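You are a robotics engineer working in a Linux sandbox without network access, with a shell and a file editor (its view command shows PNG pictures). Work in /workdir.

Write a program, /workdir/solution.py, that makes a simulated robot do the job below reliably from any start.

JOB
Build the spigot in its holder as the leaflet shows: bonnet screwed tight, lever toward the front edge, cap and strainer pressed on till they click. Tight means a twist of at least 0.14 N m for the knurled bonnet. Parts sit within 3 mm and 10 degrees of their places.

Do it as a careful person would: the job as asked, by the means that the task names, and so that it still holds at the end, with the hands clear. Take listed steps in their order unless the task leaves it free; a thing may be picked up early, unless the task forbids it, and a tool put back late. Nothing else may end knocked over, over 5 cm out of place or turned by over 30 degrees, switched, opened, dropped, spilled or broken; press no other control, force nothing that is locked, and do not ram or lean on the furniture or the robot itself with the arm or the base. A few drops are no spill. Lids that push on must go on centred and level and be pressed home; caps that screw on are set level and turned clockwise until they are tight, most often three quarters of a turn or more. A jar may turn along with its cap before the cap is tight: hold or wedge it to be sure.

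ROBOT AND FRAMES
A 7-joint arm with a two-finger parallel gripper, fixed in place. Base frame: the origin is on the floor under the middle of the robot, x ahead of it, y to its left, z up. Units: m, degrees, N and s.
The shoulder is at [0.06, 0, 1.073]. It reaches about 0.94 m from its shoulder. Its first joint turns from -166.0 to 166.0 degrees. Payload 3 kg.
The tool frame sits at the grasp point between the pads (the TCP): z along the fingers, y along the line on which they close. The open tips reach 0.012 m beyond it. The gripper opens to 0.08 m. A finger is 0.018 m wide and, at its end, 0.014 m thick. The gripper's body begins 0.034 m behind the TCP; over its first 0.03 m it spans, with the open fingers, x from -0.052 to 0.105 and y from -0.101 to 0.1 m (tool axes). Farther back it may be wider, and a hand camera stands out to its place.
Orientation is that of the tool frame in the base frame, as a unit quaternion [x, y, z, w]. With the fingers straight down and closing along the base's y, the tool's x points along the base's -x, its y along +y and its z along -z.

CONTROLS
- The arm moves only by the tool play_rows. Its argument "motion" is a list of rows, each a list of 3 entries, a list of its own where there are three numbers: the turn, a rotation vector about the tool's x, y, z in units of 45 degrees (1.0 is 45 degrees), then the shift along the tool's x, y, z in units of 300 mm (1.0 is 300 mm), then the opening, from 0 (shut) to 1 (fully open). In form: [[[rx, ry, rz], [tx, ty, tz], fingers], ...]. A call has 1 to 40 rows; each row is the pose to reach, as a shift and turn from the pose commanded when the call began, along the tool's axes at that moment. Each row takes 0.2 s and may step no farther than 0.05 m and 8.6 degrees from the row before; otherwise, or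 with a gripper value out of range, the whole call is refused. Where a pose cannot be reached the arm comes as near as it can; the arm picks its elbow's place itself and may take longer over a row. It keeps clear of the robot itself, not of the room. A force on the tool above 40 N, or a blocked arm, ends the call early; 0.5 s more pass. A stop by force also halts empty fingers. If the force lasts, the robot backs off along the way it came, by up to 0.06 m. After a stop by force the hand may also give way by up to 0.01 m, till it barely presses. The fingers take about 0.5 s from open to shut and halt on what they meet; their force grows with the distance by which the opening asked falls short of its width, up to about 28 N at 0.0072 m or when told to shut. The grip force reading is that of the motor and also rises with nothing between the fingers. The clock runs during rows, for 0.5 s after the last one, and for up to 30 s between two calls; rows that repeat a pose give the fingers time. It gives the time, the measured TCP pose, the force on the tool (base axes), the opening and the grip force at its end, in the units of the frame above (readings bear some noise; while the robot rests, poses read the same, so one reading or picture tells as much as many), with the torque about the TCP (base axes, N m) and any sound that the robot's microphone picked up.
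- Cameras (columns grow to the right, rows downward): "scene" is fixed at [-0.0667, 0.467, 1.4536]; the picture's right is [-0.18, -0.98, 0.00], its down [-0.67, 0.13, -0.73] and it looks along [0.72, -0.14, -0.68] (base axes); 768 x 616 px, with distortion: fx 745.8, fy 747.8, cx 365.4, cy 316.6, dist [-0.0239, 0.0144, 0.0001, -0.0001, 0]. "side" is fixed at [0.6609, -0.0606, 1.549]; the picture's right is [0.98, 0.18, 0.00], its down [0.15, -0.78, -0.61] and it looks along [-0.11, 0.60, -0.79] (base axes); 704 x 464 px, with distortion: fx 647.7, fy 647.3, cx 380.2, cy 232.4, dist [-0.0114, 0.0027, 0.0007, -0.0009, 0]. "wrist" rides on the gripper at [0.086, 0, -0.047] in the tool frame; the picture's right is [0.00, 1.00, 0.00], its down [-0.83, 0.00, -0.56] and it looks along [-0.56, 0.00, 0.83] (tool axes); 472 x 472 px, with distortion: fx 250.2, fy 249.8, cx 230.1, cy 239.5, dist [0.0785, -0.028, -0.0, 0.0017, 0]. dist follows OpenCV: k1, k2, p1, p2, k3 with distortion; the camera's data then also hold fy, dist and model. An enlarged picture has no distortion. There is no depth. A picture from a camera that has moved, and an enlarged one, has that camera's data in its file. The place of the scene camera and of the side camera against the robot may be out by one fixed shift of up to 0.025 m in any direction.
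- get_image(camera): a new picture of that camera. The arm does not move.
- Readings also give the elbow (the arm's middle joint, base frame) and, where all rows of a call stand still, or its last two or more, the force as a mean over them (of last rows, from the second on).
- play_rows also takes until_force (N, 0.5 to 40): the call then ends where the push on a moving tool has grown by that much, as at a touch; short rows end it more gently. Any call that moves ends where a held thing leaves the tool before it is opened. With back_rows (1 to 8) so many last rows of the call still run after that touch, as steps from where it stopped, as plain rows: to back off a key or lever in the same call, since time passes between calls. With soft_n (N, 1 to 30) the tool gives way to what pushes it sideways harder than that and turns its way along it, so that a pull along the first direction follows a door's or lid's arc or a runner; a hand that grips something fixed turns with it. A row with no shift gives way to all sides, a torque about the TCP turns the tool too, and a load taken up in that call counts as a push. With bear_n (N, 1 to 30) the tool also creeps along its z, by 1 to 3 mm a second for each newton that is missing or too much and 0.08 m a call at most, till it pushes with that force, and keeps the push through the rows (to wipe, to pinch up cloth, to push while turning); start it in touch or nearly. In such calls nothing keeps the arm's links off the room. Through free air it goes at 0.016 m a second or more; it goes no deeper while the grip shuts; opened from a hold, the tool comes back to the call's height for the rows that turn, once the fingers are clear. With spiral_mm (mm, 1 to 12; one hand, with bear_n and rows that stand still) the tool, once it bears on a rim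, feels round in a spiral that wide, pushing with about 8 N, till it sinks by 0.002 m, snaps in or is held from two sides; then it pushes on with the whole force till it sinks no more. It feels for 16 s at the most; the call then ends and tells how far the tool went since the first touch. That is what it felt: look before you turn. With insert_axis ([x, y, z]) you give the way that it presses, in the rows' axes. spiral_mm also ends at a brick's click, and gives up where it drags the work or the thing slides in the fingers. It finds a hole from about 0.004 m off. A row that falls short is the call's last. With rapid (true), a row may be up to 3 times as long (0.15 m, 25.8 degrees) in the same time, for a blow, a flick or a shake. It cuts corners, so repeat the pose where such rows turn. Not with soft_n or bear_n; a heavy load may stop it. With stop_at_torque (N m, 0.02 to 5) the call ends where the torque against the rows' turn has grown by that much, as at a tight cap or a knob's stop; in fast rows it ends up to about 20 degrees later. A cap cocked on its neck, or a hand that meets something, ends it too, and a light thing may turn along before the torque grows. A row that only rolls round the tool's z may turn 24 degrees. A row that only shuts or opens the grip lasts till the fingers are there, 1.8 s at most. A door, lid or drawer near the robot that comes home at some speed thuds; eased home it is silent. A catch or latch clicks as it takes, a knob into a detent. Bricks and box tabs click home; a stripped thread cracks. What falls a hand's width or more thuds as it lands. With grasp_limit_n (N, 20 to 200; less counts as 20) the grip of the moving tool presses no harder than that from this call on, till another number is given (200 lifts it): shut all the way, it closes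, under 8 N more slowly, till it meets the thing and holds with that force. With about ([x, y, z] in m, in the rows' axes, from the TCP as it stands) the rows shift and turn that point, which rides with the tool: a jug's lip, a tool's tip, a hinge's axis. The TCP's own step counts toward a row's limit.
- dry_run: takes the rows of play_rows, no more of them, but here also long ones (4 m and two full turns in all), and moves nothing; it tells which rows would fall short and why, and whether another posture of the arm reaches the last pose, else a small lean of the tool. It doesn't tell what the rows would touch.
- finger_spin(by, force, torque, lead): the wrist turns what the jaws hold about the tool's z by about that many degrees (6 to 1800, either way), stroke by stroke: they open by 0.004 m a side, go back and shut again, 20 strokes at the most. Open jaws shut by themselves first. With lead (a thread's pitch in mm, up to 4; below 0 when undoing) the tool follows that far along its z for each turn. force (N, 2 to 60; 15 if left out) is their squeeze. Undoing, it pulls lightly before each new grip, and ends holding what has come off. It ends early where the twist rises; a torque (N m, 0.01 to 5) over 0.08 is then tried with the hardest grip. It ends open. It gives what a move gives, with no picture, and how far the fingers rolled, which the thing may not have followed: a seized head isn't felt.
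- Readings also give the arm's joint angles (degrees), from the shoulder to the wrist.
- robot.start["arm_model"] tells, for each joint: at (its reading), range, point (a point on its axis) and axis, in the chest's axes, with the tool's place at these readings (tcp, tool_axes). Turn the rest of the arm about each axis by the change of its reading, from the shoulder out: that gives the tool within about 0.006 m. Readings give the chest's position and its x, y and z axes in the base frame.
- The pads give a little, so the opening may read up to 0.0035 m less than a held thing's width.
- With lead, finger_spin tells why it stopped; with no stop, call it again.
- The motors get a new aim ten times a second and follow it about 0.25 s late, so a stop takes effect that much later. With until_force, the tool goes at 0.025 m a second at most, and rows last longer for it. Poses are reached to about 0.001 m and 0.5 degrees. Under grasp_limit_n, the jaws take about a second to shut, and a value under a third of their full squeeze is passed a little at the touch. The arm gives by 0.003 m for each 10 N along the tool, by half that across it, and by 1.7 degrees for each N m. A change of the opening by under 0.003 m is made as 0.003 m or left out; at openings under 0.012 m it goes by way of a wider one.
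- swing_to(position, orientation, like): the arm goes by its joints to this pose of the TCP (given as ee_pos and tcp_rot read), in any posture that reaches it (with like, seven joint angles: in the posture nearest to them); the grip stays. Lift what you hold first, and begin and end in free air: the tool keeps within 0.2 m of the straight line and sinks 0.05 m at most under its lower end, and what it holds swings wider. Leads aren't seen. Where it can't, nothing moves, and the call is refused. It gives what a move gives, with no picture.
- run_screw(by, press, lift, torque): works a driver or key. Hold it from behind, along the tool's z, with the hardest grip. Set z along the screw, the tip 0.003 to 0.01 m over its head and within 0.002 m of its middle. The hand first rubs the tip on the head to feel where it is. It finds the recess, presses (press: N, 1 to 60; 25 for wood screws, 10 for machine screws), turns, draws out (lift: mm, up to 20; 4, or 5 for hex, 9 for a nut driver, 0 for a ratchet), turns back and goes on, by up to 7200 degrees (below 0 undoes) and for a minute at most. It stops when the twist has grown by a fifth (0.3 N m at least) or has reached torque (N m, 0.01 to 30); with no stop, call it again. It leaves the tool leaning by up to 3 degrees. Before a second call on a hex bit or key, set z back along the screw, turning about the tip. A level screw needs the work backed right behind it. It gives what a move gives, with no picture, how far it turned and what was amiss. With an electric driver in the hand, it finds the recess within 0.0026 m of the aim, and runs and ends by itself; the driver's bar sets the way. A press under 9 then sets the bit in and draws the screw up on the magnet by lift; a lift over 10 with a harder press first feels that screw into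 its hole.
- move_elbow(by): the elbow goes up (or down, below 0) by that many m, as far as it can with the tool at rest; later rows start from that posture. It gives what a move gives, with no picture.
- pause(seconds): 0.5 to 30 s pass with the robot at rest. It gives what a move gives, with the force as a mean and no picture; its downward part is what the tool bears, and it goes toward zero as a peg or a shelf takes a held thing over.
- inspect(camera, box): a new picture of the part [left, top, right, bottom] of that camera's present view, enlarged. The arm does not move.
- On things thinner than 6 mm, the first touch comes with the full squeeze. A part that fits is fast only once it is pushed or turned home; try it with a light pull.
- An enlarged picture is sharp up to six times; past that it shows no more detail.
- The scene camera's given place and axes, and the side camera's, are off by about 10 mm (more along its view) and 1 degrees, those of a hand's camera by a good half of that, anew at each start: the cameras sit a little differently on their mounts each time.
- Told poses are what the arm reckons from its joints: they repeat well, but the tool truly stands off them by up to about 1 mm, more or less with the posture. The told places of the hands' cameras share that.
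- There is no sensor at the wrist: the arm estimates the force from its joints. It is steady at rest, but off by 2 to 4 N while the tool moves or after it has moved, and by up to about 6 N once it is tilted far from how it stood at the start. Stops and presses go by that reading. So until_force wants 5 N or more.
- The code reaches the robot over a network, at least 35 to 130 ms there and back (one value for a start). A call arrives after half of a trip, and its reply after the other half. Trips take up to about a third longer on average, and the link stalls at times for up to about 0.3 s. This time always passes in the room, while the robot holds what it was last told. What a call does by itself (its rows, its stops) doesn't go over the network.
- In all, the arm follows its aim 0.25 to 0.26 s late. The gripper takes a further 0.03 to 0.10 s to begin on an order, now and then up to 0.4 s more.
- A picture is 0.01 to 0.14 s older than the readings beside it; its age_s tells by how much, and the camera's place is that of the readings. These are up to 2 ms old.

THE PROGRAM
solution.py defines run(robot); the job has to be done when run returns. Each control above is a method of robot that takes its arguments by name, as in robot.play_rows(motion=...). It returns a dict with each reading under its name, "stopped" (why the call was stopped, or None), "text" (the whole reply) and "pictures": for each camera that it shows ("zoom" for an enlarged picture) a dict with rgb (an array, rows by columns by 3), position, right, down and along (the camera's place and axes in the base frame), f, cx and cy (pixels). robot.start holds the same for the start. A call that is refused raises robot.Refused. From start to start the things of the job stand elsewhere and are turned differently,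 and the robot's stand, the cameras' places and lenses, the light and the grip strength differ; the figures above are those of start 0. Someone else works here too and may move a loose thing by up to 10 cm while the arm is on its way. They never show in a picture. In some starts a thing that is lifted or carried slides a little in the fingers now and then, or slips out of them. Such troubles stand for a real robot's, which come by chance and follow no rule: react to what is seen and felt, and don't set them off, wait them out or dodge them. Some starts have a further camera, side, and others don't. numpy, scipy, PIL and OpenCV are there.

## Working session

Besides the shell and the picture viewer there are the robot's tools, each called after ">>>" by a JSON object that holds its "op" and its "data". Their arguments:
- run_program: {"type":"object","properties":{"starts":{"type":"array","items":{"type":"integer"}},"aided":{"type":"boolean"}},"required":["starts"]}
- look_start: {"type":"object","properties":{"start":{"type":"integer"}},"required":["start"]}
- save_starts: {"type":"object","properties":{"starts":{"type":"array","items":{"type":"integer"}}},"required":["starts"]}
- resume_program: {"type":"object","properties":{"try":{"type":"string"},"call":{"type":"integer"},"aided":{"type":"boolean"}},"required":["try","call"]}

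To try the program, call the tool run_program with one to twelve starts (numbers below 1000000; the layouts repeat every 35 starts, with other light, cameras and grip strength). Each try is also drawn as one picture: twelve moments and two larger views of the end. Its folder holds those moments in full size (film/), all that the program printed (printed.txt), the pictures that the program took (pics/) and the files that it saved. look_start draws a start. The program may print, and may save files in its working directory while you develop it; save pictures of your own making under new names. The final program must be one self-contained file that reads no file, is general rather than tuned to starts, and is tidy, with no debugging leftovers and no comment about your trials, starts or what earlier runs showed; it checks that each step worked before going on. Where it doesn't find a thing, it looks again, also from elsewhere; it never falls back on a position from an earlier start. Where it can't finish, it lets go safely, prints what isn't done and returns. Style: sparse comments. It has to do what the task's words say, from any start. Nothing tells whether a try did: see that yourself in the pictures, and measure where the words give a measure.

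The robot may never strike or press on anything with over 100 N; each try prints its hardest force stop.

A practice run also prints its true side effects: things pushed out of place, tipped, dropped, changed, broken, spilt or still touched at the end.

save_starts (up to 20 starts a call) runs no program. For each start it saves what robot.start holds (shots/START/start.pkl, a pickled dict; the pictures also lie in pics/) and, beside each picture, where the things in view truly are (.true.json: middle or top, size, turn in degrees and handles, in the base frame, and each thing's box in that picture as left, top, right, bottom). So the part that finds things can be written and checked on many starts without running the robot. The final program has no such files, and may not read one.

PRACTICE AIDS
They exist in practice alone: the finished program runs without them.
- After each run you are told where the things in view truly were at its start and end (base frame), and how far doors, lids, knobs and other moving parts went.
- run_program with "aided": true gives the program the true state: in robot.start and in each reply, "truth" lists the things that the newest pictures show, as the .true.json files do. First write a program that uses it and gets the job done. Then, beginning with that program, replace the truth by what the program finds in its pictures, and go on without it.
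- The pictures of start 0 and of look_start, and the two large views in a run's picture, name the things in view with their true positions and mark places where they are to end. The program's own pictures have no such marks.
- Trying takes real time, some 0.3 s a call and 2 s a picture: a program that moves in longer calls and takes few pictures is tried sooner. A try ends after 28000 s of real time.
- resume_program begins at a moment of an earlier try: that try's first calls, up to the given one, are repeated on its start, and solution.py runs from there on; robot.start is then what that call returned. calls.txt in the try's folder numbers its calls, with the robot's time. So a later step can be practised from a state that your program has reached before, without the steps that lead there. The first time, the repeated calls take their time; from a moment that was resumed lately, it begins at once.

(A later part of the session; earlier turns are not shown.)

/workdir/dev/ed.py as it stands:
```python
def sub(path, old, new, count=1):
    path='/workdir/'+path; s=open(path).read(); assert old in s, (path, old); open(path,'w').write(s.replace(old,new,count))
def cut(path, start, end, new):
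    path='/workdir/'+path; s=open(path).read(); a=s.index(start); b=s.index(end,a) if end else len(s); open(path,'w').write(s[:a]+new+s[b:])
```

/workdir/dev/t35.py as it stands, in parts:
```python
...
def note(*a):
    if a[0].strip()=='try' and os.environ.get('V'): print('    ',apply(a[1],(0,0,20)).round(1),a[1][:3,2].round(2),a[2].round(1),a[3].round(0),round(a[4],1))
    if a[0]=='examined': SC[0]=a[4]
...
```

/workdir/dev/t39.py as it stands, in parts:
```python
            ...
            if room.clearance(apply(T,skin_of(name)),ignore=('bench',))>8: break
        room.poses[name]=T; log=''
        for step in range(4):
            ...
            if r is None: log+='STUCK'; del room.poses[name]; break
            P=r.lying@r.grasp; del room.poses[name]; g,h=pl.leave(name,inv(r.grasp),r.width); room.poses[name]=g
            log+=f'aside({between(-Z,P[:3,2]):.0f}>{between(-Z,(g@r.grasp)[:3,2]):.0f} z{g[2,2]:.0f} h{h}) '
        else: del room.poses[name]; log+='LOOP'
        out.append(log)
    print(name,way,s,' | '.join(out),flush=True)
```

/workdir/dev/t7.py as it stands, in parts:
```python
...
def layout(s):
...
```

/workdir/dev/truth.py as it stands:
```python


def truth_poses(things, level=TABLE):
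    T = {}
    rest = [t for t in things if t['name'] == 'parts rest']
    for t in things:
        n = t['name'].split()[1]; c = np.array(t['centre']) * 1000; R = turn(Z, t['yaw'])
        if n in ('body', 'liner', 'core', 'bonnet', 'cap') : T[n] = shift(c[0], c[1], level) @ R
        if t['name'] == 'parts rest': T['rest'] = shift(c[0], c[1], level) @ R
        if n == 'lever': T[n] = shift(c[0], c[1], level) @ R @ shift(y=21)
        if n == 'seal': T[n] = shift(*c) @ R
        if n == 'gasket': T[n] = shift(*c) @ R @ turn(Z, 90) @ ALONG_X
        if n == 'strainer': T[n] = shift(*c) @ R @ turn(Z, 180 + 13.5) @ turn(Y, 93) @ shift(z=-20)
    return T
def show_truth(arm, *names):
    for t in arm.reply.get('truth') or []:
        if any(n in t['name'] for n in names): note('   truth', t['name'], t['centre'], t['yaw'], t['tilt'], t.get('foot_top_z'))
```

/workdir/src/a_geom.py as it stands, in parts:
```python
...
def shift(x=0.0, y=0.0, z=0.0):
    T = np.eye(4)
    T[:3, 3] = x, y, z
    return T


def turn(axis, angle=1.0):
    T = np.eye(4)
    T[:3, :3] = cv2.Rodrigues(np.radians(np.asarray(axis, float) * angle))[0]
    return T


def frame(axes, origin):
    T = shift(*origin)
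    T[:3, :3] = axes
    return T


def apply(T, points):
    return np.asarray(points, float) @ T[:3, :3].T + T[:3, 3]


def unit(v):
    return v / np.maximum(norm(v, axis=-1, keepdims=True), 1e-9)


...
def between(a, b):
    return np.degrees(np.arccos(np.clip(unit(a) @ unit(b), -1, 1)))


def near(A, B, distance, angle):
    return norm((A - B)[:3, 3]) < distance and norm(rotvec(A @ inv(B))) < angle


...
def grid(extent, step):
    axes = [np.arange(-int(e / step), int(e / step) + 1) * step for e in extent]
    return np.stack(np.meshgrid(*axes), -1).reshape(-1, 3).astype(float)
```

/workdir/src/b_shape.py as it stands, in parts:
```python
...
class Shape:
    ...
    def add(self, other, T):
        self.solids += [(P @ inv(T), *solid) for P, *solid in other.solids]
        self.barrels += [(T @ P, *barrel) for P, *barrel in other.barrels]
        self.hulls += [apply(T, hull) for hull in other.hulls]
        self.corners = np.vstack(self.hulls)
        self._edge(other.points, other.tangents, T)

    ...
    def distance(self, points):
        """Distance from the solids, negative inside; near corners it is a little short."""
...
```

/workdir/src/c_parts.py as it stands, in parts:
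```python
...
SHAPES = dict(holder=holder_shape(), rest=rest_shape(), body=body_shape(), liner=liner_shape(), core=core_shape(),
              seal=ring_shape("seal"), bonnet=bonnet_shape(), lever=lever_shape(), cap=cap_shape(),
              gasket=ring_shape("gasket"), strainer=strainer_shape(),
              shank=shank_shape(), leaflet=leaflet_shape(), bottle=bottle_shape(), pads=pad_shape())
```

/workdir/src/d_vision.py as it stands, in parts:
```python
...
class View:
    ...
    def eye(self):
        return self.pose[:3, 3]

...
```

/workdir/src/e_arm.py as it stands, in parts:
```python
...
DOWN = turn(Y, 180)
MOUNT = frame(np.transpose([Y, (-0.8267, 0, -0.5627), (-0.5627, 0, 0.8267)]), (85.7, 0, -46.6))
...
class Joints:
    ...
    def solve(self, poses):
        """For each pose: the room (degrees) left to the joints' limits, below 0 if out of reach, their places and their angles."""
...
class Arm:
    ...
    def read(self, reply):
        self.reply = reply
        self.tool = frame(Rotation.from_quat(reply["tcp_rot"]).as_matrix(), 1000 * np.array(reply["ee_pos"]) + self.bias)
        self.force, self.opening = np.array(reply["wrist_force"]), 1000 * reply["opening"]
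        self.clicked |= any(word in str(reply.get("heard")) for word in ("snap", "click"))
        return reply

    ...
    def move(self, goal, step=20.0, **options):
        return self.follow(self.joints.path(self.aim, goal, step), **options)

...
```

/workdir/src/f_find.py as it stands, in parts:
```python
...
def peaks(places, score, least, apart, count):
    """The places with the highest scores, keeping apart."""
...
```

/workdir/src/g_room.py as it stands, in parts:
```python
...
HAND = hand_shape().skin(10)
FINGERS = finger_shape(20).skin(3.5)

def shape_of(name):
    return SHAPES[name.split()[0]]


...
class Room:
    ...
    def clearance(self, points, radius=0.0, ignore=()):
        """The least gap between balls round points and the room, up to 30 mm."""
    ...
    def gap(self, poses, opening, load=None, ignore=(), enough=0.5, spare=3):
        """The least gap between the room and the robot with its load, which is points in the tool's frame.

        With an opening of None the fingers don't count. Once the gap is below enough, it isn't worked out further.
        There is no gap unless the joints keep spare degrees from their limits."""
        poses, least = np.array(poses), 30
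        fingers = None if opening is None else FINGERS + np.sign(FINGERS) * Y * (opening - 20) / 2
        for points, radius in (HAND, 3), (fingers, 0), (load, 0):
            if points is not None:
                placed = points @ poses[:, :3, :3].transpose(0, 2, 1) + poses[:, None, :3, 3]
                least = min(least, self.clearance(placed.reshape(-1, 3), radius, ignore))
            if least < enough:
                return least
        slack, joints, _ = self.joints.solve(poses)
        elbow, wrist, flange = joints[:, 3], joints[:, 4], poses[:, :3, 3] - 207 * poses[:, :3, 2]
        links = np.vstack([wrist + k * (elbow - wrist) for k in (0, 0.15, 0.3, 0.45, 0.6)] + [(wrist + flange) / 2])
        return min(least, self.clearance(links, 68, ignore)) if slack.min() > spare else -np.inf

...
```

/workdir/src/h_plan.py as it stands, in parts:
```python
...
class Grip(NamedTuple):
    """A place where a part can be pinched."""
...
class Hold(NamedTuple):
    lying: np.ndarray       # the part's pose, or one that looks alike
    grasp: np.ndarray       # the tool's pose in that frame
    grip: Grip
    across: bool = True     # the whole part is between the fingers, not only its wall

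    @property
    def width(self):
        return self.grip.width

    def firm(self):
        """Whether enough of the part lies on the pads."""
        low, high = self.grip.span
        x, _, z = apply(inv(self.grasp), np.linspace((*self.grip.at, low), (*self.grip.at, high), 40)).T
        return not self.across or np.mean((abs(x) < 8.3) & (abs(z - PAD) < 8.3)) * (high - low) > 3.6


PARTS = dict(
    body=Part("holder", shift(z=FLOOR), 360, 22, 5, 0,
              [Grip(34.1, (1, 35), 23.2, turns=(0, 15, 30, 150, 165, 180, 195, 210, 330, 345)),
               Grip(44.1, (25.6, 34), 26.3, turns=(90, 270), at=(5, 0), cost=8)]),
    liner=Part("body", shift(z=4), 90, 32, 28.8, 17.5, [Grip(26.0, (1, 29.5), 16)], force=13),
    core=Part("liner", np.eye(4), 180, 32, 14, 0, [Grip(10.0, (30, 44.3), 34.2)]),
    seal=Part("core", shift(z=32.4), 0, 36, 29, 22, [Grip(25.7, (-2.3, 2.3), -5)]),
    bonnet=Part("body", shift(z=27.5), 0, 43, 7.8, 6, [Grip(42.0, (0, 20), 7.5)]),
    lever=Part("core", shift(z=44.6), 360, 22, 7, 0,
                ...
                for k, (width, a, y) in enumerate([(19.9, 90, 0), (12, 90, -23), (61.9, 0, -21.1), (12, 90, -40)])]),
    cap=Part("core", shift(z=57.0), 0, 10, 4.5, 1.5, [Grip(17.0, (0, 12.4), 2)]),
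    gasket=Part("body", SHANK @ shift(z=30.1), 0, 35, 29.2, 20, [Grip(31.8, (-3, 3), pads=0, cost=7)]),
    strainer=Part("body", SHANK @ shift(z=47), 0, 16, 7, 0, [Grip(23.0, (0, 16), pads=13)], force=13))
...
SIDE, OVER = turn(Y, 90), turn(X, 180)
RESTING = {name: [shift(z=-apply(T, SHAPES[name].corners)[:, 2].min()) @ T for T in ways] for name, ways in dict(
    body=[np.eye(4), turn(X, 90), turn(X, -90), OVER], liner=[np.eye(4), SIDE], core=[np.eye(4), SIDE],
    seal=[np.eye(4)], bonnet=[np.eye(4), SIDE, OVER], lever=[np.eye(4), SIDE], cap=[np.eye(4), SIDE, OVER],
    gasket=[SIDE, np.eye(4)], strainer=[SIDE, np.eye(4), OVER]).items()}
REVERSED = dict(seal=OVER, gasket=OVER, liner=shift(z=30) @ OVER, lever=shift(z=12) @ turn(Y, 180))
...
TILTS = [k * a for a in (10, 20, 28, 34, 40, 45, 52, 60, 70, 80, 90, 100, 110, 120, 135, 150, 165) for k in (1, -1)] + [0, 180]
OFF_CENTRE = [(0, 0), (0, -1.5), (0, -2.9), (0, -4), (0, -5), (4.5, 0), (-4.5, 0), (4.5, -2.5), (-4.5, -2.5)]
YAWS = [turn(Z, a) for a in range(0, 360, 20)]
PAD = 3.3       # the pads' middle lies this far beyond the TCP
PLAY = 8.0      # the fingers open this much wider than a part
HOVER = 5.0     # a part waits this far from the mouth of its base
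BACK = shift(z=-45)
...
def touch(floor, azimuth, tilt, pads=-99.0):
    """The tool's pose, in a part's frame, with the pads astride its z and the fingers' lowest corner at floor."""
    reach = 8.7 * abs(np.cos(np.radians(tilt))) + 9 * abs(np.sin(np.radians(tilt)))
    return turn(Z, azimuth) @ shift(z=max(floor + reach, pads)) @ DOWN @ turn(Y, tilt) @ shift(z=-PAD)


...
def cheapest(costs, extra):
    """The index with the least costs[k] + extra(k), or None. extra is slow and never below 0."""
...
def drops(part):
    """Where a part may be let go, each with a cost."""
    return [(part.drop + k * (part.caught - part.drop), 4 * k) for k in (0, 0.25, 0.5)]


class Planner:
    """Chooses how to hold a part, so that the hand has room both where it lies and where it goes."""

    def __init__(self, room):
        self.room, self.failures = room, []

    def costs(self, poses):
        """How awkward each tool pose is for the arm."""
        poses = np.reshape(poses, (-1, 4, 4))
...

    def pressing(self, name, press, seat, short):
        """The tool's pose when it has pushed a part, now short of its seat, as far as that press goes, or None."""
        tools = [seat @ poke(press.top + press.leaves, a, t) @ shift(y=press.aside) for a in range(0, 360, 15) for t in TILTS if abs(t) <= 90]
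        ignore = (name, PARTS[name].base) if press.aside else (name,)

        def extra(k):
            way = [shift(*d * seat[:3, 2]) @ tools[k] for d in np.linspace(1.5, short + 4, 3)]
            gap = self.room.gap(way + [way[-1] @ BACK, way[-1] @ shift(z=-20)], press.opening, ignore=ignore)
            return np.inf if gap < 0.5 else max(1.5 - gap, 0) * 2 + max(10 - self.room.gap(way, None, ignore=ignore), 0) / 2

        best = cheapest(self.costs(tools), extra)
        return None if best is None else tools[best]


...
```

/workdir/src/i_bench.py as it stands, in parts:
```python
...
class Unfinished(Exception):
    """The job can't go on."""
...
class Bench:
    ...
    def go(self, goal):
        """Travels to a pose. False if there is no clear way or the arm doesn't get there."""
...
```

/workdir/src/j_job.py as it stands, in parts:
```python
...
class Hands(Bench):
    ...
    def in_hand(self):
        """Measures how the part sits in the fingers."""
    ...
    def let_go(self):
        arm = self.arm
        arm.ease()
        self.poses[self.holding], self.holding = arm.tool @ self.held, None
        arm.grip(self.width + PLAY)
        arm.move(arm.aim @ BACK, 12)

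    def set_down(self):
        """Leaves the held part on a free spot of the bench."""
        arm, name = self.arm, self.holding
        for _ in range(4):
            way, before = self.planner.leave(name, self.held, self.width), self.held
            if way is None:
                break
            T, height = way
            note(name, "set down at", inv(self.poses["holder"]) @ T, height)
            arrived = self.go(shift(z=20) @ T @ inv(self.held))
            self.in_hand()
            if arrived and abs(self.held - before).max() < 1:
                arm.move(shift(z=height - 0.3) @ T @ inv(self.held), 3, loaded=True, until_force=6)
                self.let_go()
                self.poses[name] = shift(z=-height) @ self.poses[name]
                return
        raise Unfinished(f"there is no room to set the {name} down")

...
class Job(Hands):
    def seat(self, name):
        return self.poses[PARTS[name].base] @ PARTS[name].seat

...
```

```bash
cd /workdir && cat > /tmp/e1.py <<'EOF'
exec(open('dev/ed.py').read())
sub('src/h_plan.py', '[Grip(42.0, (0, 20), 7.5)]', '[Grip(42.0, (0, 20), 7.5), Grip(42.0, (0, 20), pads=7, cost=4)]')
sub('src/h_plan.py', '[Grip(17.0, (0, 12.4), 2)]', '[Grip(17.0, (0, 12.4), 2), Grip(17.0, (0, 12.4), pads=2, cost=4)]')
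sub('src/h_plan.py', '[Grip(31.8, (-3, 3), pads=0, cost=7)]', '[Grip(31.8, (-3, 3), pads=0, cost=7), Grip(31.8, (-3, 3), -2.6, cost=12)]')
sub('src/h_plan.py', '''    across: bool = True     # the whole part is between the fingers, not only its wall''', '''    across: bool = True     # the fingers close across the part's z, not along it''')
cut('src/h_plan.py', 'class Planner:', '    def pressing(', '''def all_holds(name, lying):
    part, heights = PARTS[name], SHAPES[name].corners[:, 2]
    for T in [lying, lying @ REVERSED[name]] if name in REVERSED else [lying]:
        for grip in part.grips:
            yield from (Hold(T, shift(*grip.at) @ touch(grip.floor, a, t, grip.pads), grip) for a in grip.turns for t in TILTS)
    # Taken by its wall the gasket stays round; a hold by the ends frees what has rolled against something.
    places = [(-19.4, 9), (19.4, 9)] if name == "gasket" else [(0, PAD)] * (name in ("liner", "core", "cap", "strainer"))
    ends, middle = Grip(np.ptp(heights), (), cost=4 * (name != "gasket")), shift(z=(heights.min() + heights.max()) / 2)
    yield from (Hold(lying, middle @ turn(Z, a) @ F @ shift(*place) @ turn(X, 90), ends, False)
                for place in places for F in (np.eye(4), OVER) for a in range(0, 360, 15))


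def releases(name, grasp, width):
    """The ways to leave a held part over the origin: (cost, its pose when let go, its pose once it has settled)."""
    shape, along, closing = SHAPES[name], grasp[:3, 2], grasp[:3, 1]
    size = np.ptp(shape.corners, axis=0)
    steady = np.degrees(np.arctan2(size[:2].min(), size[2]))

    def lying(down):
        y = unit(closing - down * (closing @ down))
        T = frame([np.cross(down, y), y, -down], 0 * X)
        return shift(*-apply(T, shape.middle)[:2], -apply(T, shape.corners)[:, 2].min()) @ T

    for rank, way in enumerate(RESTING[name]):
        sideways = abs(way[2, 2]) < 0.5
        down = unit(along * (1, 1, 0)) if sideways and name not in ("body", "lever") else -way[2, :3]
        down = -down if name in REVERSED and down @ along < 0 else down
        lean = between(down, along)
        for tip in (0, 9, 19, 30) if abs(down @ closing) < 0.5 else ():
            if tip <= min(lean, 0.75 * (90 - steady) if sideways else 0.55 * steady) and lean - tip < 63:
                T = lying(turn(unit(np.cross(down, along)), tip)[:3, :3] @ down)
                up = (T @ grasp)[2]
                height = max(0.3 - up[3] - min((HAND @ up[:3]).min() - 3, (fingers(width + PLAY) @ up[:3]).min()), 0)
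                if height < 12:
                    yield 25 * rank + tip / 3 + height, shift(z=height) @ T, lying(down)


class Planner:
    """Chooses how to hold a part, so that the hand has room both where it lies and where it goes."""

    def __init__(self, room):
        self.room, self.failures, self.used = room, [], []

    def costs(self, poses):
        """How awkward each tool pose is for the arm."""
        poses, which = np.unique(np.reshape(poses, (-1, 4, 4)).round(4) + 0.0, axis=0, return_inverse=True)
        lean, cost = np.degrees(np.arccos(np.clip(-poses[:, 2, 2], -1, 1))), np.full(len(poses), np.inf)
        fair = np.flatnonzero((lean < 66) & (abs(poses[:, 2, 1]) < 0.72))
        if len(fair):
            slack = self.room.joints.solve(poses[fair])[0]
            roll = np.array([self.room.joints.roll(T) for T in poses[fair]])
            cost[fair] = (lean[fair] / 20) ** 1.5 + ((roll + 40) / 110) ** 2 + np.maximum(25 - slack, 0) / 7
            cost[fair[slack < 5]] = np.inf
        return cost[which.ravel()]

    def pick_cost(self, name, hold):
        """The cost of taking a part from where it lies."""
        tool, opening = hold.lying @ hold.grasp, hold.width + PLAY
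        way = [tool @ shift(z=-d) for d in (0, 12, 25, 45)]
        if not hold.firm() or self.room.gap(way, opening) < 0.7 or self.room.gap([tool, shift(z=20) @ tool], hold.width - 2, ignore=(name,)) < 0.7:
            return np.inf
        failed = sum(near(T, tool, 2, 12) for T in self.failures)
        return max(8 - self.room.gap(way, opening, ignore=(name, "bench", "rest")), 0) / 2 + 3 * failed

    def place_cost(self, name, tool, width, axis, need):
        """The cost of bringing a part along axis toward its seat, where the tool has that pose, and where to let go."""
        part = PARTS[name]
        for drop, cost in drops(part):
            way = [shift(*d * axis) @ tool for d in np.linspace(drop, part.mouth + HOVER, 5)]
            away = [way[0] @ shift(z=-d) for d in (0, 10, 25, 45)]
            gap = self.room.gap(way, width, ignore=(name,), enough=need)
            if gap > need and (gap := min(gap, self.room.gap(away, width + PLAY, ignore=(name,), enough=need))) > need:
                sightline = apply(way[0], np.linspace(1, 0.6, 6)[:, None] * MOUNT[:3, 3])
                tight = max(8 - self.room.gap(way, None, ignore=(name,)), 0) + max(14 - self.room.clearance(sightline, ignore=(name,)), 0)
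                return cost + tight / 3 + 2 * max(1.5 - gap, 0), drop
        return np.inf, None

    def holds(self, name, lying, tool):
        """The ways to hold a part that the arm can reach, and their costs from where the tool is."""
        holds = list(all_holds(name, lying))
        for hold, cost in zip(holds, self.costs([hold.lying @ hold.grasp for hold in holds])):
            if cost < np.inf:
                elsewhere = np.trace((hold.lying @ hold.grasp)[:3, :3].T @ tool[:3, :3]) < 2.93
                yield hold, cost + hold.grip.cost + 0.6 * elsewhere

    def choose(self, name, options, end_cost):
        """The best hold among options, each a hold, an end and a cost to which end_cost(hold, end) adds; or None."""
        picks, count = {}, len(OFF_CENTRE)

        def moved(i):
            hold, (x, z) = options[i // count][0], OFF_CENTRE[i % count]
            return hold._replace(grasp=hold.grasp @ shift(x * hold.across, 0, z))

        def extra(i):
            hold, end, _ = options[i // count]
            key = id(hold), i % count
            if key not in picks:
                picks[key] = self.pick_cost(name, moved(i))
            return picks[key] if picks[key] == np.inf else picks[key] + end_cost(moved(i), end)

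        best = cheapest(np.add.outer([cost for *_, cost in options], abs(np.array(OFF_CENTRE)).sum(1) / 3).ravel(), extra)
        return None if best is None else moved(best)

    def toward(self, name, lying, tool, ends):
        """The options for taking a part to any of the poses ends."""
        options = [(hold, T, cost) for hold, cost in self.holds(name, lying, tool) for T in ends]
        return [(hold, T, cost + more) for (hold, T, cost), more in zip(options, self.costs([T @ hold.grasp for hold, T, _ in options]))]

    def plan(self, name, lying, seat, tool):
        """The hold by which a part goes straight to its seat, or None."""
        known = {}

        def end_cost(hold, T):
            key = ((T @ hold.grasp).round(2) + 0.0).tobytes(), hold.width
            if key not in known:
                known[key] = self.place_cost(name, T @ hold.grasp, hold.width, seat[:3, 2], 0.6)[0]
            return known[key]

        return self.choose(name, self.toward(name, lying, tool, [seat @ turn(Z, a) for a in range(0, 360, PARTS[name].period or 15)]), end_cost)

    def deliver(self, name, seat, held, width):
        """For a part that is held so: the best of the poses alike to seat and where to let go, or None."""
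        seats = [seat @ turn(Z, a) for a in range(0, 360, PARTS[name].period or 5)]
        place = cache(lambda k: self.place_cost(name, seats[k] @ inv(held), width, seat[:3, 2], 0))
        best = cheapest(self.costs([T @ inv(held) for T in seats]), lambda k: place(k)[0])
        return None if best is None else (seats[best], place(best)[1])

    def free_spots(self, name):
        """Places on the bench with room all round."""
        room = self.room
        places = apply(room.poses["holder"], grid((160, 120, 0), 20) - 25 * Y)
        others = [shape_of(other).distance(apply(inv(T), places + 5 * Z)) for other, T in room.poses.items() if other != name]
        reach = norm((places - room.joints.shoulder)[:, :2], axis=1)
        score = np.minimum(np.min(others, 0), 80) - np.maximum(abs(reach - 560) - 90, 0) / 3
        score[norm(places - room.poses["holder"][:3, 3], axis=1) < 110] -= 40
        return peaks(places, score + 100, 0, 60, 3)

    def leave(self, name, grasp, width, spots):
        """For a part that is held so, the best of its releases on one of the spots; the cost is infinite if there is none."""
        ways = [(cost + 2 * k, shift(*spot) @ R @ T, shift(*spot) @ R @ settled)
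                for cost, T, settled in releases(name, grasp, width) for k, spot in enumerate(spots) for R in YAWS]
        costs = np.add([way[0] for way in ways], self.costs([T @ grasp for _, T, _ in ways]))

        @cache
        def extra(k):
            tool = ways[k][1] @ grasp
            way = [tool @ shift(z=-d) for d in (0, 12, 25, 45)] + [shift(z=25) @ tool]
            gap = self.room.gap(way, width + PLAY, ignore=(name, "bench"), enough=2)
            return np.inf if gap < 2 else max(15 - gap, 0) / 2 + 10 * sum(near(T, ways[k][2], 30, 50) for T in self.used)

        best = cheapest(costs, extra)
        return (np.inf, None, None) if best is None else (costs[best] + extra(best), *ways[best][1:])

    def plan_aside(self, name, lying, tool):
        """The hold by which a part is moved to a free spot, the right way up if that can be, or None."""
        spots, options = self.free_spots(name), []
        for hold, cost in self.holds(name, lying, tool):
            least = min((way[0] + (between(-Z, (way[1] @ hold.grasp)[:3, 2]) / 20) ** 1.5 for way in releases(name, hold.grasp, hold.width)), default=np.inf)
            options.append((hold, least, cost + least))
        return self.choose(name, options, lambda hold, least: max(self.leave(name, hold.grasp, hold.width, spots)[0] - least - 3, 0))

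    def plan_shift(self, name, lying, goal, tool):
        """The hold by which a part on the holder is eased to a pose close by, or None."""
        def end_cost(hold, T):
            end = T @ hold.grasp
            return 0 if self.room.gap([end, end @ shift(z=-20), end @ BACK], hold.width + PLAY, ignore=(name,)) > 0.7 else np.inf

        return self.choose(name, [option for option in self.toward(name, lying, tool, [goal]) if option[0].across], end_cost)

''')
sub('src/g_room.py', '''def shape_of(name):''', '''def fingers(opening):
    return FINGERS + np.sign(FINGERS) * Y * (opening - 20) / 2


def shape_of(name):''')
sub('src/g_room.py', '''        fingers = None if opening is None else FINGERS + np.sign(FINGERS) * Y * (opening - 20) / 2
        for points, radius in (HAND, 3), (fingers, 0), (load, 0):''', '''        for points, radius in (HAND, 3), (None if opening is None else fingers(opening), 0), (load, 0):''')
cut('src/j_job.py', '''            way, before = self.planner.leave(''', '''        raise Unfinished(f"there is no room to set''', '''            before = self.held
            _, T, settled = self.planner.leave(name, inv(before), self.width, self.planner.free_spots(name))
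            if T is None:
                break
            note(name, "set down at", inv(self.poses["holder"]) @ T, "settles", inv(self.poses["holder"]) @ settled)
            arrived = self.go(shift(z=20) @ T @ inv(self.held))
            self.in_hand()
            if arrived and abs(self.held - before).max() < 1:
                arm.move(shift(z=-0.3) @ T @ inv(self.held), 3, loaded=True, until_force=6)
                self.let_go()
                self.poses[name] = settled
                self.planner.used.append(settled)
                if not near(T, settled, 5, 5) or abs(settled[2, 2]) < 0.5:
                    self.fallen.add(name)
                return
''')
sub('dev/t39.py', "g,h=pl.leave(name,inv(r.grasp),r.width); room.poses[name]=g", "c,g,st=pl.leave(name,r.grasp,r.width,pl.free_spots(name)); room.poses[name]=st; pl.used.append(st); h=round(apply(g,SHAPES[name].corners)[:,2].min()-740)")
sub('dev/t39.py', " z{g[2,2]:.0f} h{h}) '", "w{r.width:.0f} z{st[2,2]:.0f} tip{between(g[:3,2],st[:3,2]):.0f} h{h}) '")
sub('dev/t39.py', "room.poses[name]=T; log=''", "room.poses[name]=T; log=''; pl.used=[]; t0=time.time()")
sub('dev/t39.py', "out.append(log)", "out.append(log+' %.0fs'%(time.time()-t0))")
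EOF
python3 /tmp/e1.py && export OMP_NUM_THREADS=1 && (for a in "body 1" "gasket 1" "core 1"; do timeout 170 python3 dev/t39.py $a 4 12; done > /tmp/a.txt 2>&1 & for a in "liner 1" "bonnet 2" "cap 2"; do timeout 170 python3 dev/t39.py $a 4 12; done > /tmp/b.txt 2>&1; wait; cat /tmp/a.txt /tmp/b.txt)
```

```text
body 1 4 aside(10>10w44 z0 tip0 h0) aside(45>36w44 z1 tip9 h0) 0>0w34 2s | aside(0>0w44 z0 tip0 h0) aside(0>0w44 z0 tip0 h0) aside(50>40w44 z1 tip0 h2) 0>0w34 2s | aside(0>0w44 z0 tip0 h0) aside(0>0w44 z0 tip0 h0) aside(50>40w44 z1 tip0 h2) 0>0w34 1s | aside(30>60w44 z1 tip0 h0) 0>0w34 1s
body 1 12 aside(30>60w44 z1 tip0 h0) 0>0w34 1s | aside(20>20w44 z0 tip0 h0) aside(45>36w44 z1 tip9 h0) 0>0w34 2s | STUCK 0s | aside(0>0w44 z0 tip0 h0) aside(50>40w44 z1 tip0 h2) 0>0w34 2s
Traceback (most recent call last):
  File "/workdir/dev/t39.py", line 22, in <module>
    r=pl.plan_aside(name,room.poses[name],DOWN)
  File "/workdir/src/h_plan.py", line 290, in plan_aside
    return self.choose(name, options, lambda hold, least: max(self.leave(name, hold.grasp, hold.width, spots)[0] - least - 3, 0))
           ~~~~~~~~~~~^^^^^^^^^^^^^^^^^^^^^^^^^^^^^^^^^^^^^^^^^^^^^^^^^^^^^^^^^^^^^^^^^^^^^^^^^^^^^^^^^^^^^^^^^^^^^^^^^^^^^^^^^^^
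  File "/workdir/src/h_plan.py", line 231, in choose
    best = cheapest(np.add.outer([cost for *_, cost in options], abs(np.array(OFF_CENTRE)).sum(1) / 3).ravel(), extra)
  File "/workdir/src/h_plan.py", line 120, in cheapest
    cost = costs[k] + extra(k)
                      ~~~~~^^^
  File "/workdir/src/h_plan.py", line 228, in extra
    picks[key] = self.pick_cost(name, moved(i))
                 ~~~~~~~~~~~~~~^^^^^^^^^^^^^^^^
  File "/workdir/src/h_plan.py", line 190, in pick_cost
    if not hold.firm() or self.room.gap(way, opening) < 0.7 or self.room.gap([tool, shift(z=20) @ tool], hold.width - 2, ignore=(name,)) < 0.7:
           ~~~~~~~~~^^
  File "/workdir/src/h_plan.py", line 49, in firm
    low, high = self.grip.span
    ^^^^^^^^^
ValueError: not enough values to unpack (expected 2, got 0)
liner 1 4 aside(20>51w26 z-1 tip19 h8) 0>0w26 6s | 30>60w26 2s | aside(15>0w26 z0 tip0 h0) 45>45w26 6s | aside(10>10w26 z0 tip0 h0) 45>45w26 10s
liner 1 12 38>52w26 0s | 30>60w26 1s | 30>60w26 1s | 38>52w26 4s
bonnet 2 4 aside(45>36w42 z0 tip9 h9) 45>45w42 4s | aside(45>36w42 z0 tip9 h10) 45>45w42 5s | aside(45>36w42 z0 tip9 h10) 45>45w42 4s | aside(45>36w42 z0 tip9 h10) 45>45w42 4s
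bonnet 2 12 aside(45>36w42 z0 tip9 h10) 45>45w42 5s | aside(45>36w42 z0 tip9 h10) 45>45w42 5s | aside(45>36w42 z0 tip9 h10) 45>45w42 6s | aside(45>36w42 z0 tip9 h10) 45>45w42 6s
cap 2 4 aside(45>26w17 z0 tip19 h1) 30>60w17 5s | aside(45>26w17 z0 tip19 h1) 30>60w17 3s | aside(45>26w17 z0 tip19 h1) 30>60w17 3s | aside(45>26w17 z0 tip19 h1) 30>60w17 3s
cap 2 12 aside(45>26w17 z0 tip19 h1) 30>60w17 3s | aside(45>26w17 z0 tip19 h1) 30>60w17 3s | aside(45>26w17 z0 tip19 h1) 30>60w17 5s | aside(45>26w17 z0 tip19 h1) 30>60w17 5s
```

```bash
cd /workdir && cat > /tmp/e1.py <<'EOF'
exec(open('dev/ed.py').read())
sub('src/h_plan.py', 'Grip(np.ptp(heights), (), cost', 'Grip(np.ptp(heights), (0, 0), cost')
sub('src/h_plan.py', '0.75 * (90 - steady)', '0.78 * (90 - steady)')
EOF
python3 /tmp/e1.py && export OMP_NUM_THREADS=1 && (for a in "gasket 1" "core 1" "cap 1" "lever 1"; do timeout 130 python3 dev/t39.py $a 4 12; done > /tmp/a.txt 2>&1 & for a in "bonnet 2" "strainer 1" "strainer 2" "strainer 0"; do timeout 130 python3 dev/t39.py $a 4 12; done > /tmp/b.txt 2>&1; wait; cat /tmp/a.txt /tmp/b.txt)
```

```text
core 1 4 aside(10>10w10 z0 tip0 h0) 50>40w10 1s | aside(0>0w10 z0 tip0 h0) aside(0>0w10 z0 tip0 h0) 50>40w10 6s | aside(15>0w65 z0 tip0 h0) aside(0>0w10 z0 tip0 h0) aside(20>61w10 z1 tip9 h0) 0>0w10 6s | STUCK 4s
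core 1 12 aside(38>43w10 z1 tip9 h0) 0>0w10 2s | aside(15>0w10 z0 tip0 h0) 45>45w10 3s | 50>40w10 1s | aside(15>0w10 z0 tip0 h0) aside(20>61w10 z1 tip9 h0) 0>0w10 6s
cap 1 4 aside(0>0w17 z0 tip0 h0) aside(0>0w17 z0 tip0 h0) 30>60w17 8s | 30>60w17 3s | aside(15>0w15 z0 tip0 h0) aside(0>0w17 z0 tip0 h0) 30>60w17 12s | aside(0>0w17 z0 tip0 h0) aside(0>0w17 z0 tip0 h0) 30>60w17 11s
cap 1 12 30>60w17 1s | aside(0>0w15 z0 tip0 h0) 30>60w17 6s | 45>45w17 1s | aside(0>0w17 z0 tip0 h0) 30>60w17 10s
lever 1 4 aside(10>50w62 z1 tip30 h0) 0>0w20 1s | aside(45>26w62 z1 tip19 h0) 0>0w20 1s | aside(10>50w62 z1 tip30 h1) 0>0w20 1s | aside(45>26w62 z1 tip19 h0) 0>0w20 1s
lever 1 12 45>45w62 0s | aside(10>50w62 z1 tip30 h0) 0>0w20 2s | aside(45>26w62 z1 tip19 h0) 0>0w20 1s | aside(20>51w62 z1 tip19 h0) 0>0w62 1s
bonnet 2 4 aside(45>26w42 z0 tip19 h0) 45>45w42 6s | aside(15>56w42 z0 tip19 h0) 33>60w42 4s | aside(45>26w42 z0 tip19 h0) 45>45w42 5s | aside(45>26w42 z0 tip19 h0) 45>45w42 4s
bonnet 2 12 aside(15>56w42 z0 tip19 h0) 38>52w42 6s | aside(45>26w42 z0 tip19 h0) 45>45w42 6s | aside(15>56w42 z0 tip19 h0) 38>52w42 7s | aside(45>26w42 z0 tip19 h0) 45>45w42 6s
strainer 1 4 aside(45>26w23 z0 tip19 h0) 10>11w23 11s | aside(28>43w23 z0 tip19 h0) 20>28w23 8s | aside(28>43w23 z0 tip19 h0) 20>28w23 8s | aside(45>26w23 z0 tip19 h0) 20>25w23 6s
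strainer 1 12 52>42w23 2s | 52>42w23 3s | 52>42w23 4s | 52>42w23 6s
strainer 2 4 aside(45>26w23 z0 tip19 h0) 20>28w23 12s | aside(30>51w23 z0 tip9 h2) 20>25w23 15s | aside(60>21w23 z0 tip9 h0) 20>28w23 13s | aside(30>51w23 z0 tip9 h2) 20>25w23 14s
strainer 0 4 0>0w23 4s | 20>28w23 5s | 15>5w23 3s | aside(0>0w23 z0 tip0 h0) 20>28w23 11s
strainer 0 12 20>28w23 5s | 15>5w23 5s | 20>20w23 1s | 10>22w23 8s
```

```bash
cd /workdir && cat > dev/t40.py <<'EOF'
__name__='x'
exec(open('dev/t7.py').read())
import collections
name='gasket'
room=layout(int(sys.argv[1])); pl=Planner(room)
for n,p in PARTS.items():
    seat=room.poses[p.base]@p.seat
    if n==name: break
    room.poses[n]=seat
room.poses[name]=room.poses['holder']@shift(-140,-90)@RESTING[name][1]
t=time.time(); hs=list(pl.holds(name,room.poses[name],DOWN)); print(len(hs),time.time()-t)
c=collections.Counter()
for h,_ in hs:
    for x,z in OFF_CENTRE:
        m=h._replace(grasp=h.grasp@shift(x*h.across,0,z))
        if pl.pick_cost(name,m)<np.inf: c[h.grip.cost,round(between(-Z,(h.lying@h.grasp)[:3,2])),x,z]+=1
print(sorted(c.items()),time.time()-t)
t=time.time(); r=pl.plan_aside(name,room.poses[name],DOWN); print('aside',r and (between(-Z,(r.lying@r.grasp)[:3,2]),r.grip),time.time()-t,flush=True)
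t=time.time(); r=pl.plan(name,room.poses[name],seat,DOWN); print('plan',r and (between(-Z,(r.lying@r.grasp)[:3,2]),r.grip),time.time()-t)
EOF
OMP_NUM_THREADS=1 timeout 280 python3 dev/t40.py 12
```

```text
960 0.39887428283691406
[((12, 0, -4.5, 0), 21), ((12, 0, 0, -1.5), 21), ((12, 0, 0, 0), 21), ((12, 0, 4.5, 0), 21), ((12, 10, -4.5, 0), 20), ((12, 10, 0, 0), 41), ((12, 10, 4.5, 0), 22), ((12, 40, 0, 0), 9), ((12, 45, 0, 0), 5)] 27.501285791397095
aside (np.float64(0.0), Grip(width=31.8, span=(-3, 3), floor=-2.6, pads=-99.0, turns=(0, 15, 30, 45, 60, 75, 90, 105, 120, 135, 150, 165, 180, 195, 210, 225, 240, 255, 270, 285, 300, 315, 330, 345), at=(0, 0), cost=12)) 6.681000232696533
plan None 11.878371953964233
```

```bash
cd /workdir; ls; wc -l src/*.py; cat dev/build.sh; cat dev/run_dev.py; cat dev/hook.py
```

```text
dev
pics
runs
shots
solution.py
src
start0
v
    73 src/a_geom.py
   122 src/b_shape.py
   208 src/c_parts.py
   199 src/d_vision.py
   193 src/e_arm.py
   129 src/f_find.py
    65 src/g_room.py
   322 src/h_plan.py
   293 src/i_bench.py
   421 src/j_job.py
  2025 total
#!/bin/sh
cd /workdir
cat src/*.py dev/hook.py "$@" > solution.py && python3 -c "import ast;ast.parse(open('solution.py').read())" && wc -l solution.py


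def run(robot):
    job = Job(robot)
    try:
        job.prepare()
        job.build()
        print('OK', job.doubts)
    except Exception as e:
        note('FAILED', _tb.format_exc()); print('FAILED', repr(e))
    try:
        job.withdraw()
    finally:
        note('END', 'cpu %.0f real %.0f' % (_time.process_time(), _time.time() - _T0))
        _save(he=job.arm.eye_error, poses=job.poses, start=robot.start)


# ---- development hooks
import pickle as _pk, time as _time, os as _os, traceback as _tb
_LOG, _OV, _CALLS, _JOB = [], [], [0], []
_T0 = _time.time()
_NOTES = open('notes.txt', 'w')
def _fmt(a):
    if isinstance(a, np.ndarray) and a.shape == (4, 4):
        r = rotvec(a)
        if np.linalg.norm(r) < 12: return "[%.2f %.2f %.2f | %.1f %.1f %.1f]" % (*a[:3, 3], *r)
        return "[%.1f %.1f %.1f | z %.3f %.3f %.3f yaw %.1f]" % (*a[:3, 3], *a[:3, 2], heading(a[:3, 0]))
    if isinstance(a, np.ndarray): return str(a.round(1).tolist())
    if isinstance(a, float): return "%.2f" % a
    return str(a)
def note(*a):
    a = list(a)
    if len(a) > 1 and isinstance(a[-2], View):
        items, view = a.pop(), a.pop(); pts = []
        if a[0].strip() == 'sight': return
        for shape, T in items:
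            p, t = visible(shape, T, view)
            if len(p): pts.append((view.project(apply(T, p)), np.isfinite(gaps(view, T, p, t, max(0.2 * view.scale(apply(T, shape.middle)), 1.2))[1])))
        _LOG[view.index]['marks'] = pts; a.append('#%d' % view.index)
    print("c%d" % _CALLS[0], *[_fmt(x) for x in a], file=_NOTES, flush=True)
    if str(a[0]) == 'DONE' and _JOB: _state(_JOB[0], a[1])
def truths(arm, *names):
    return [(t['name'].split()[1], t['centre'], t['yaw'], t['tilt']) for t in arm.reply.get('truth') or [] if t['name'].split()[1] in names]
def _state(job, tag):
    _pk.dump(dict(call=_CALLS[0], poses=job.poses, built=job.built, fallen=job.fallen, he=job.arm.eye_error, level=job.room.level, asked=job.arm.asked, bias=job.arm.bias, bench=job.bench, start=job.arm.robot.start), open(f'state_{tag}.pkl', 'wb'))
_picture = Arm.picture
def _logged(self, camera, box):
    v = _picture(self, camera, box); v.index = len(_LOG)
    _LOG.append(dict(png=cv2.imencode('.png', v.rgb)[1], f=v.f, centre=v.centre, pose=v.pose, tool=getattr(v, 'tool', None), opening=self.opening,
                     truth=self.reply.get('truth'), joints=self.reply['joint angles'], t=self.reply['time_s'], call=_CALLS[0],
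                     poses=dict(_JOB[0].poses) if _JOB else None, held=(_JOB[0].holding, _JOB[0].held) if _JOB else None))
    return v
Arm.picture = _logged
_init = Bench.__init__
def _remember(self, robot):
    _JOB.append(self); _init(self, Counted(robot))
Bench.__init__ = _remember
def _save(**more):
    _pk.dump(dict(views=_LOG, **more), open('log.pkl', 'wb'))
class Counted:
    def __init__(self, robot): self._robot, self.start, self.Refused = robot, robot.start, robot.Refused
    def __getattr__(self, name):
        f = getattr(self._robot, name)
        def call(**kw):
            r = f(**kw); _CALLS[0] += 1
            if r.get('heard'): note('   heard', r['heard'], 'in', name)
            return r
        return call
class Resumed:
    def __init__(self, robot, old):
        self._robot = robot
        self.start = {**old, **robot.start, 'pictures': old['pictures'], 'arm_model': old['arm_model']}
    def __getattr__(self, name): return getattr(self._robot, name)
def restored(robot, path):
    d = _pk.load(open(path, 'rb')); job = Job(Resumed(robot, d['start'])); _CALLS[0] = d['call']
    job.poses.update(d['poses']); job.built, job.fallen, job.arm.eye_error, job.room.level, job.arm.asked = d['built'], d['fallen'], d['he'], d['level'], d['asked']
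    job.leaflet_score, job.bench = 0.9, d.get('bench', np.array([-0.2, -0.1, 5]))
    job.arm.bias = d['bias']; job.arm.read(robot.start); job.arm.aim = job.arm.tool
    return job
```

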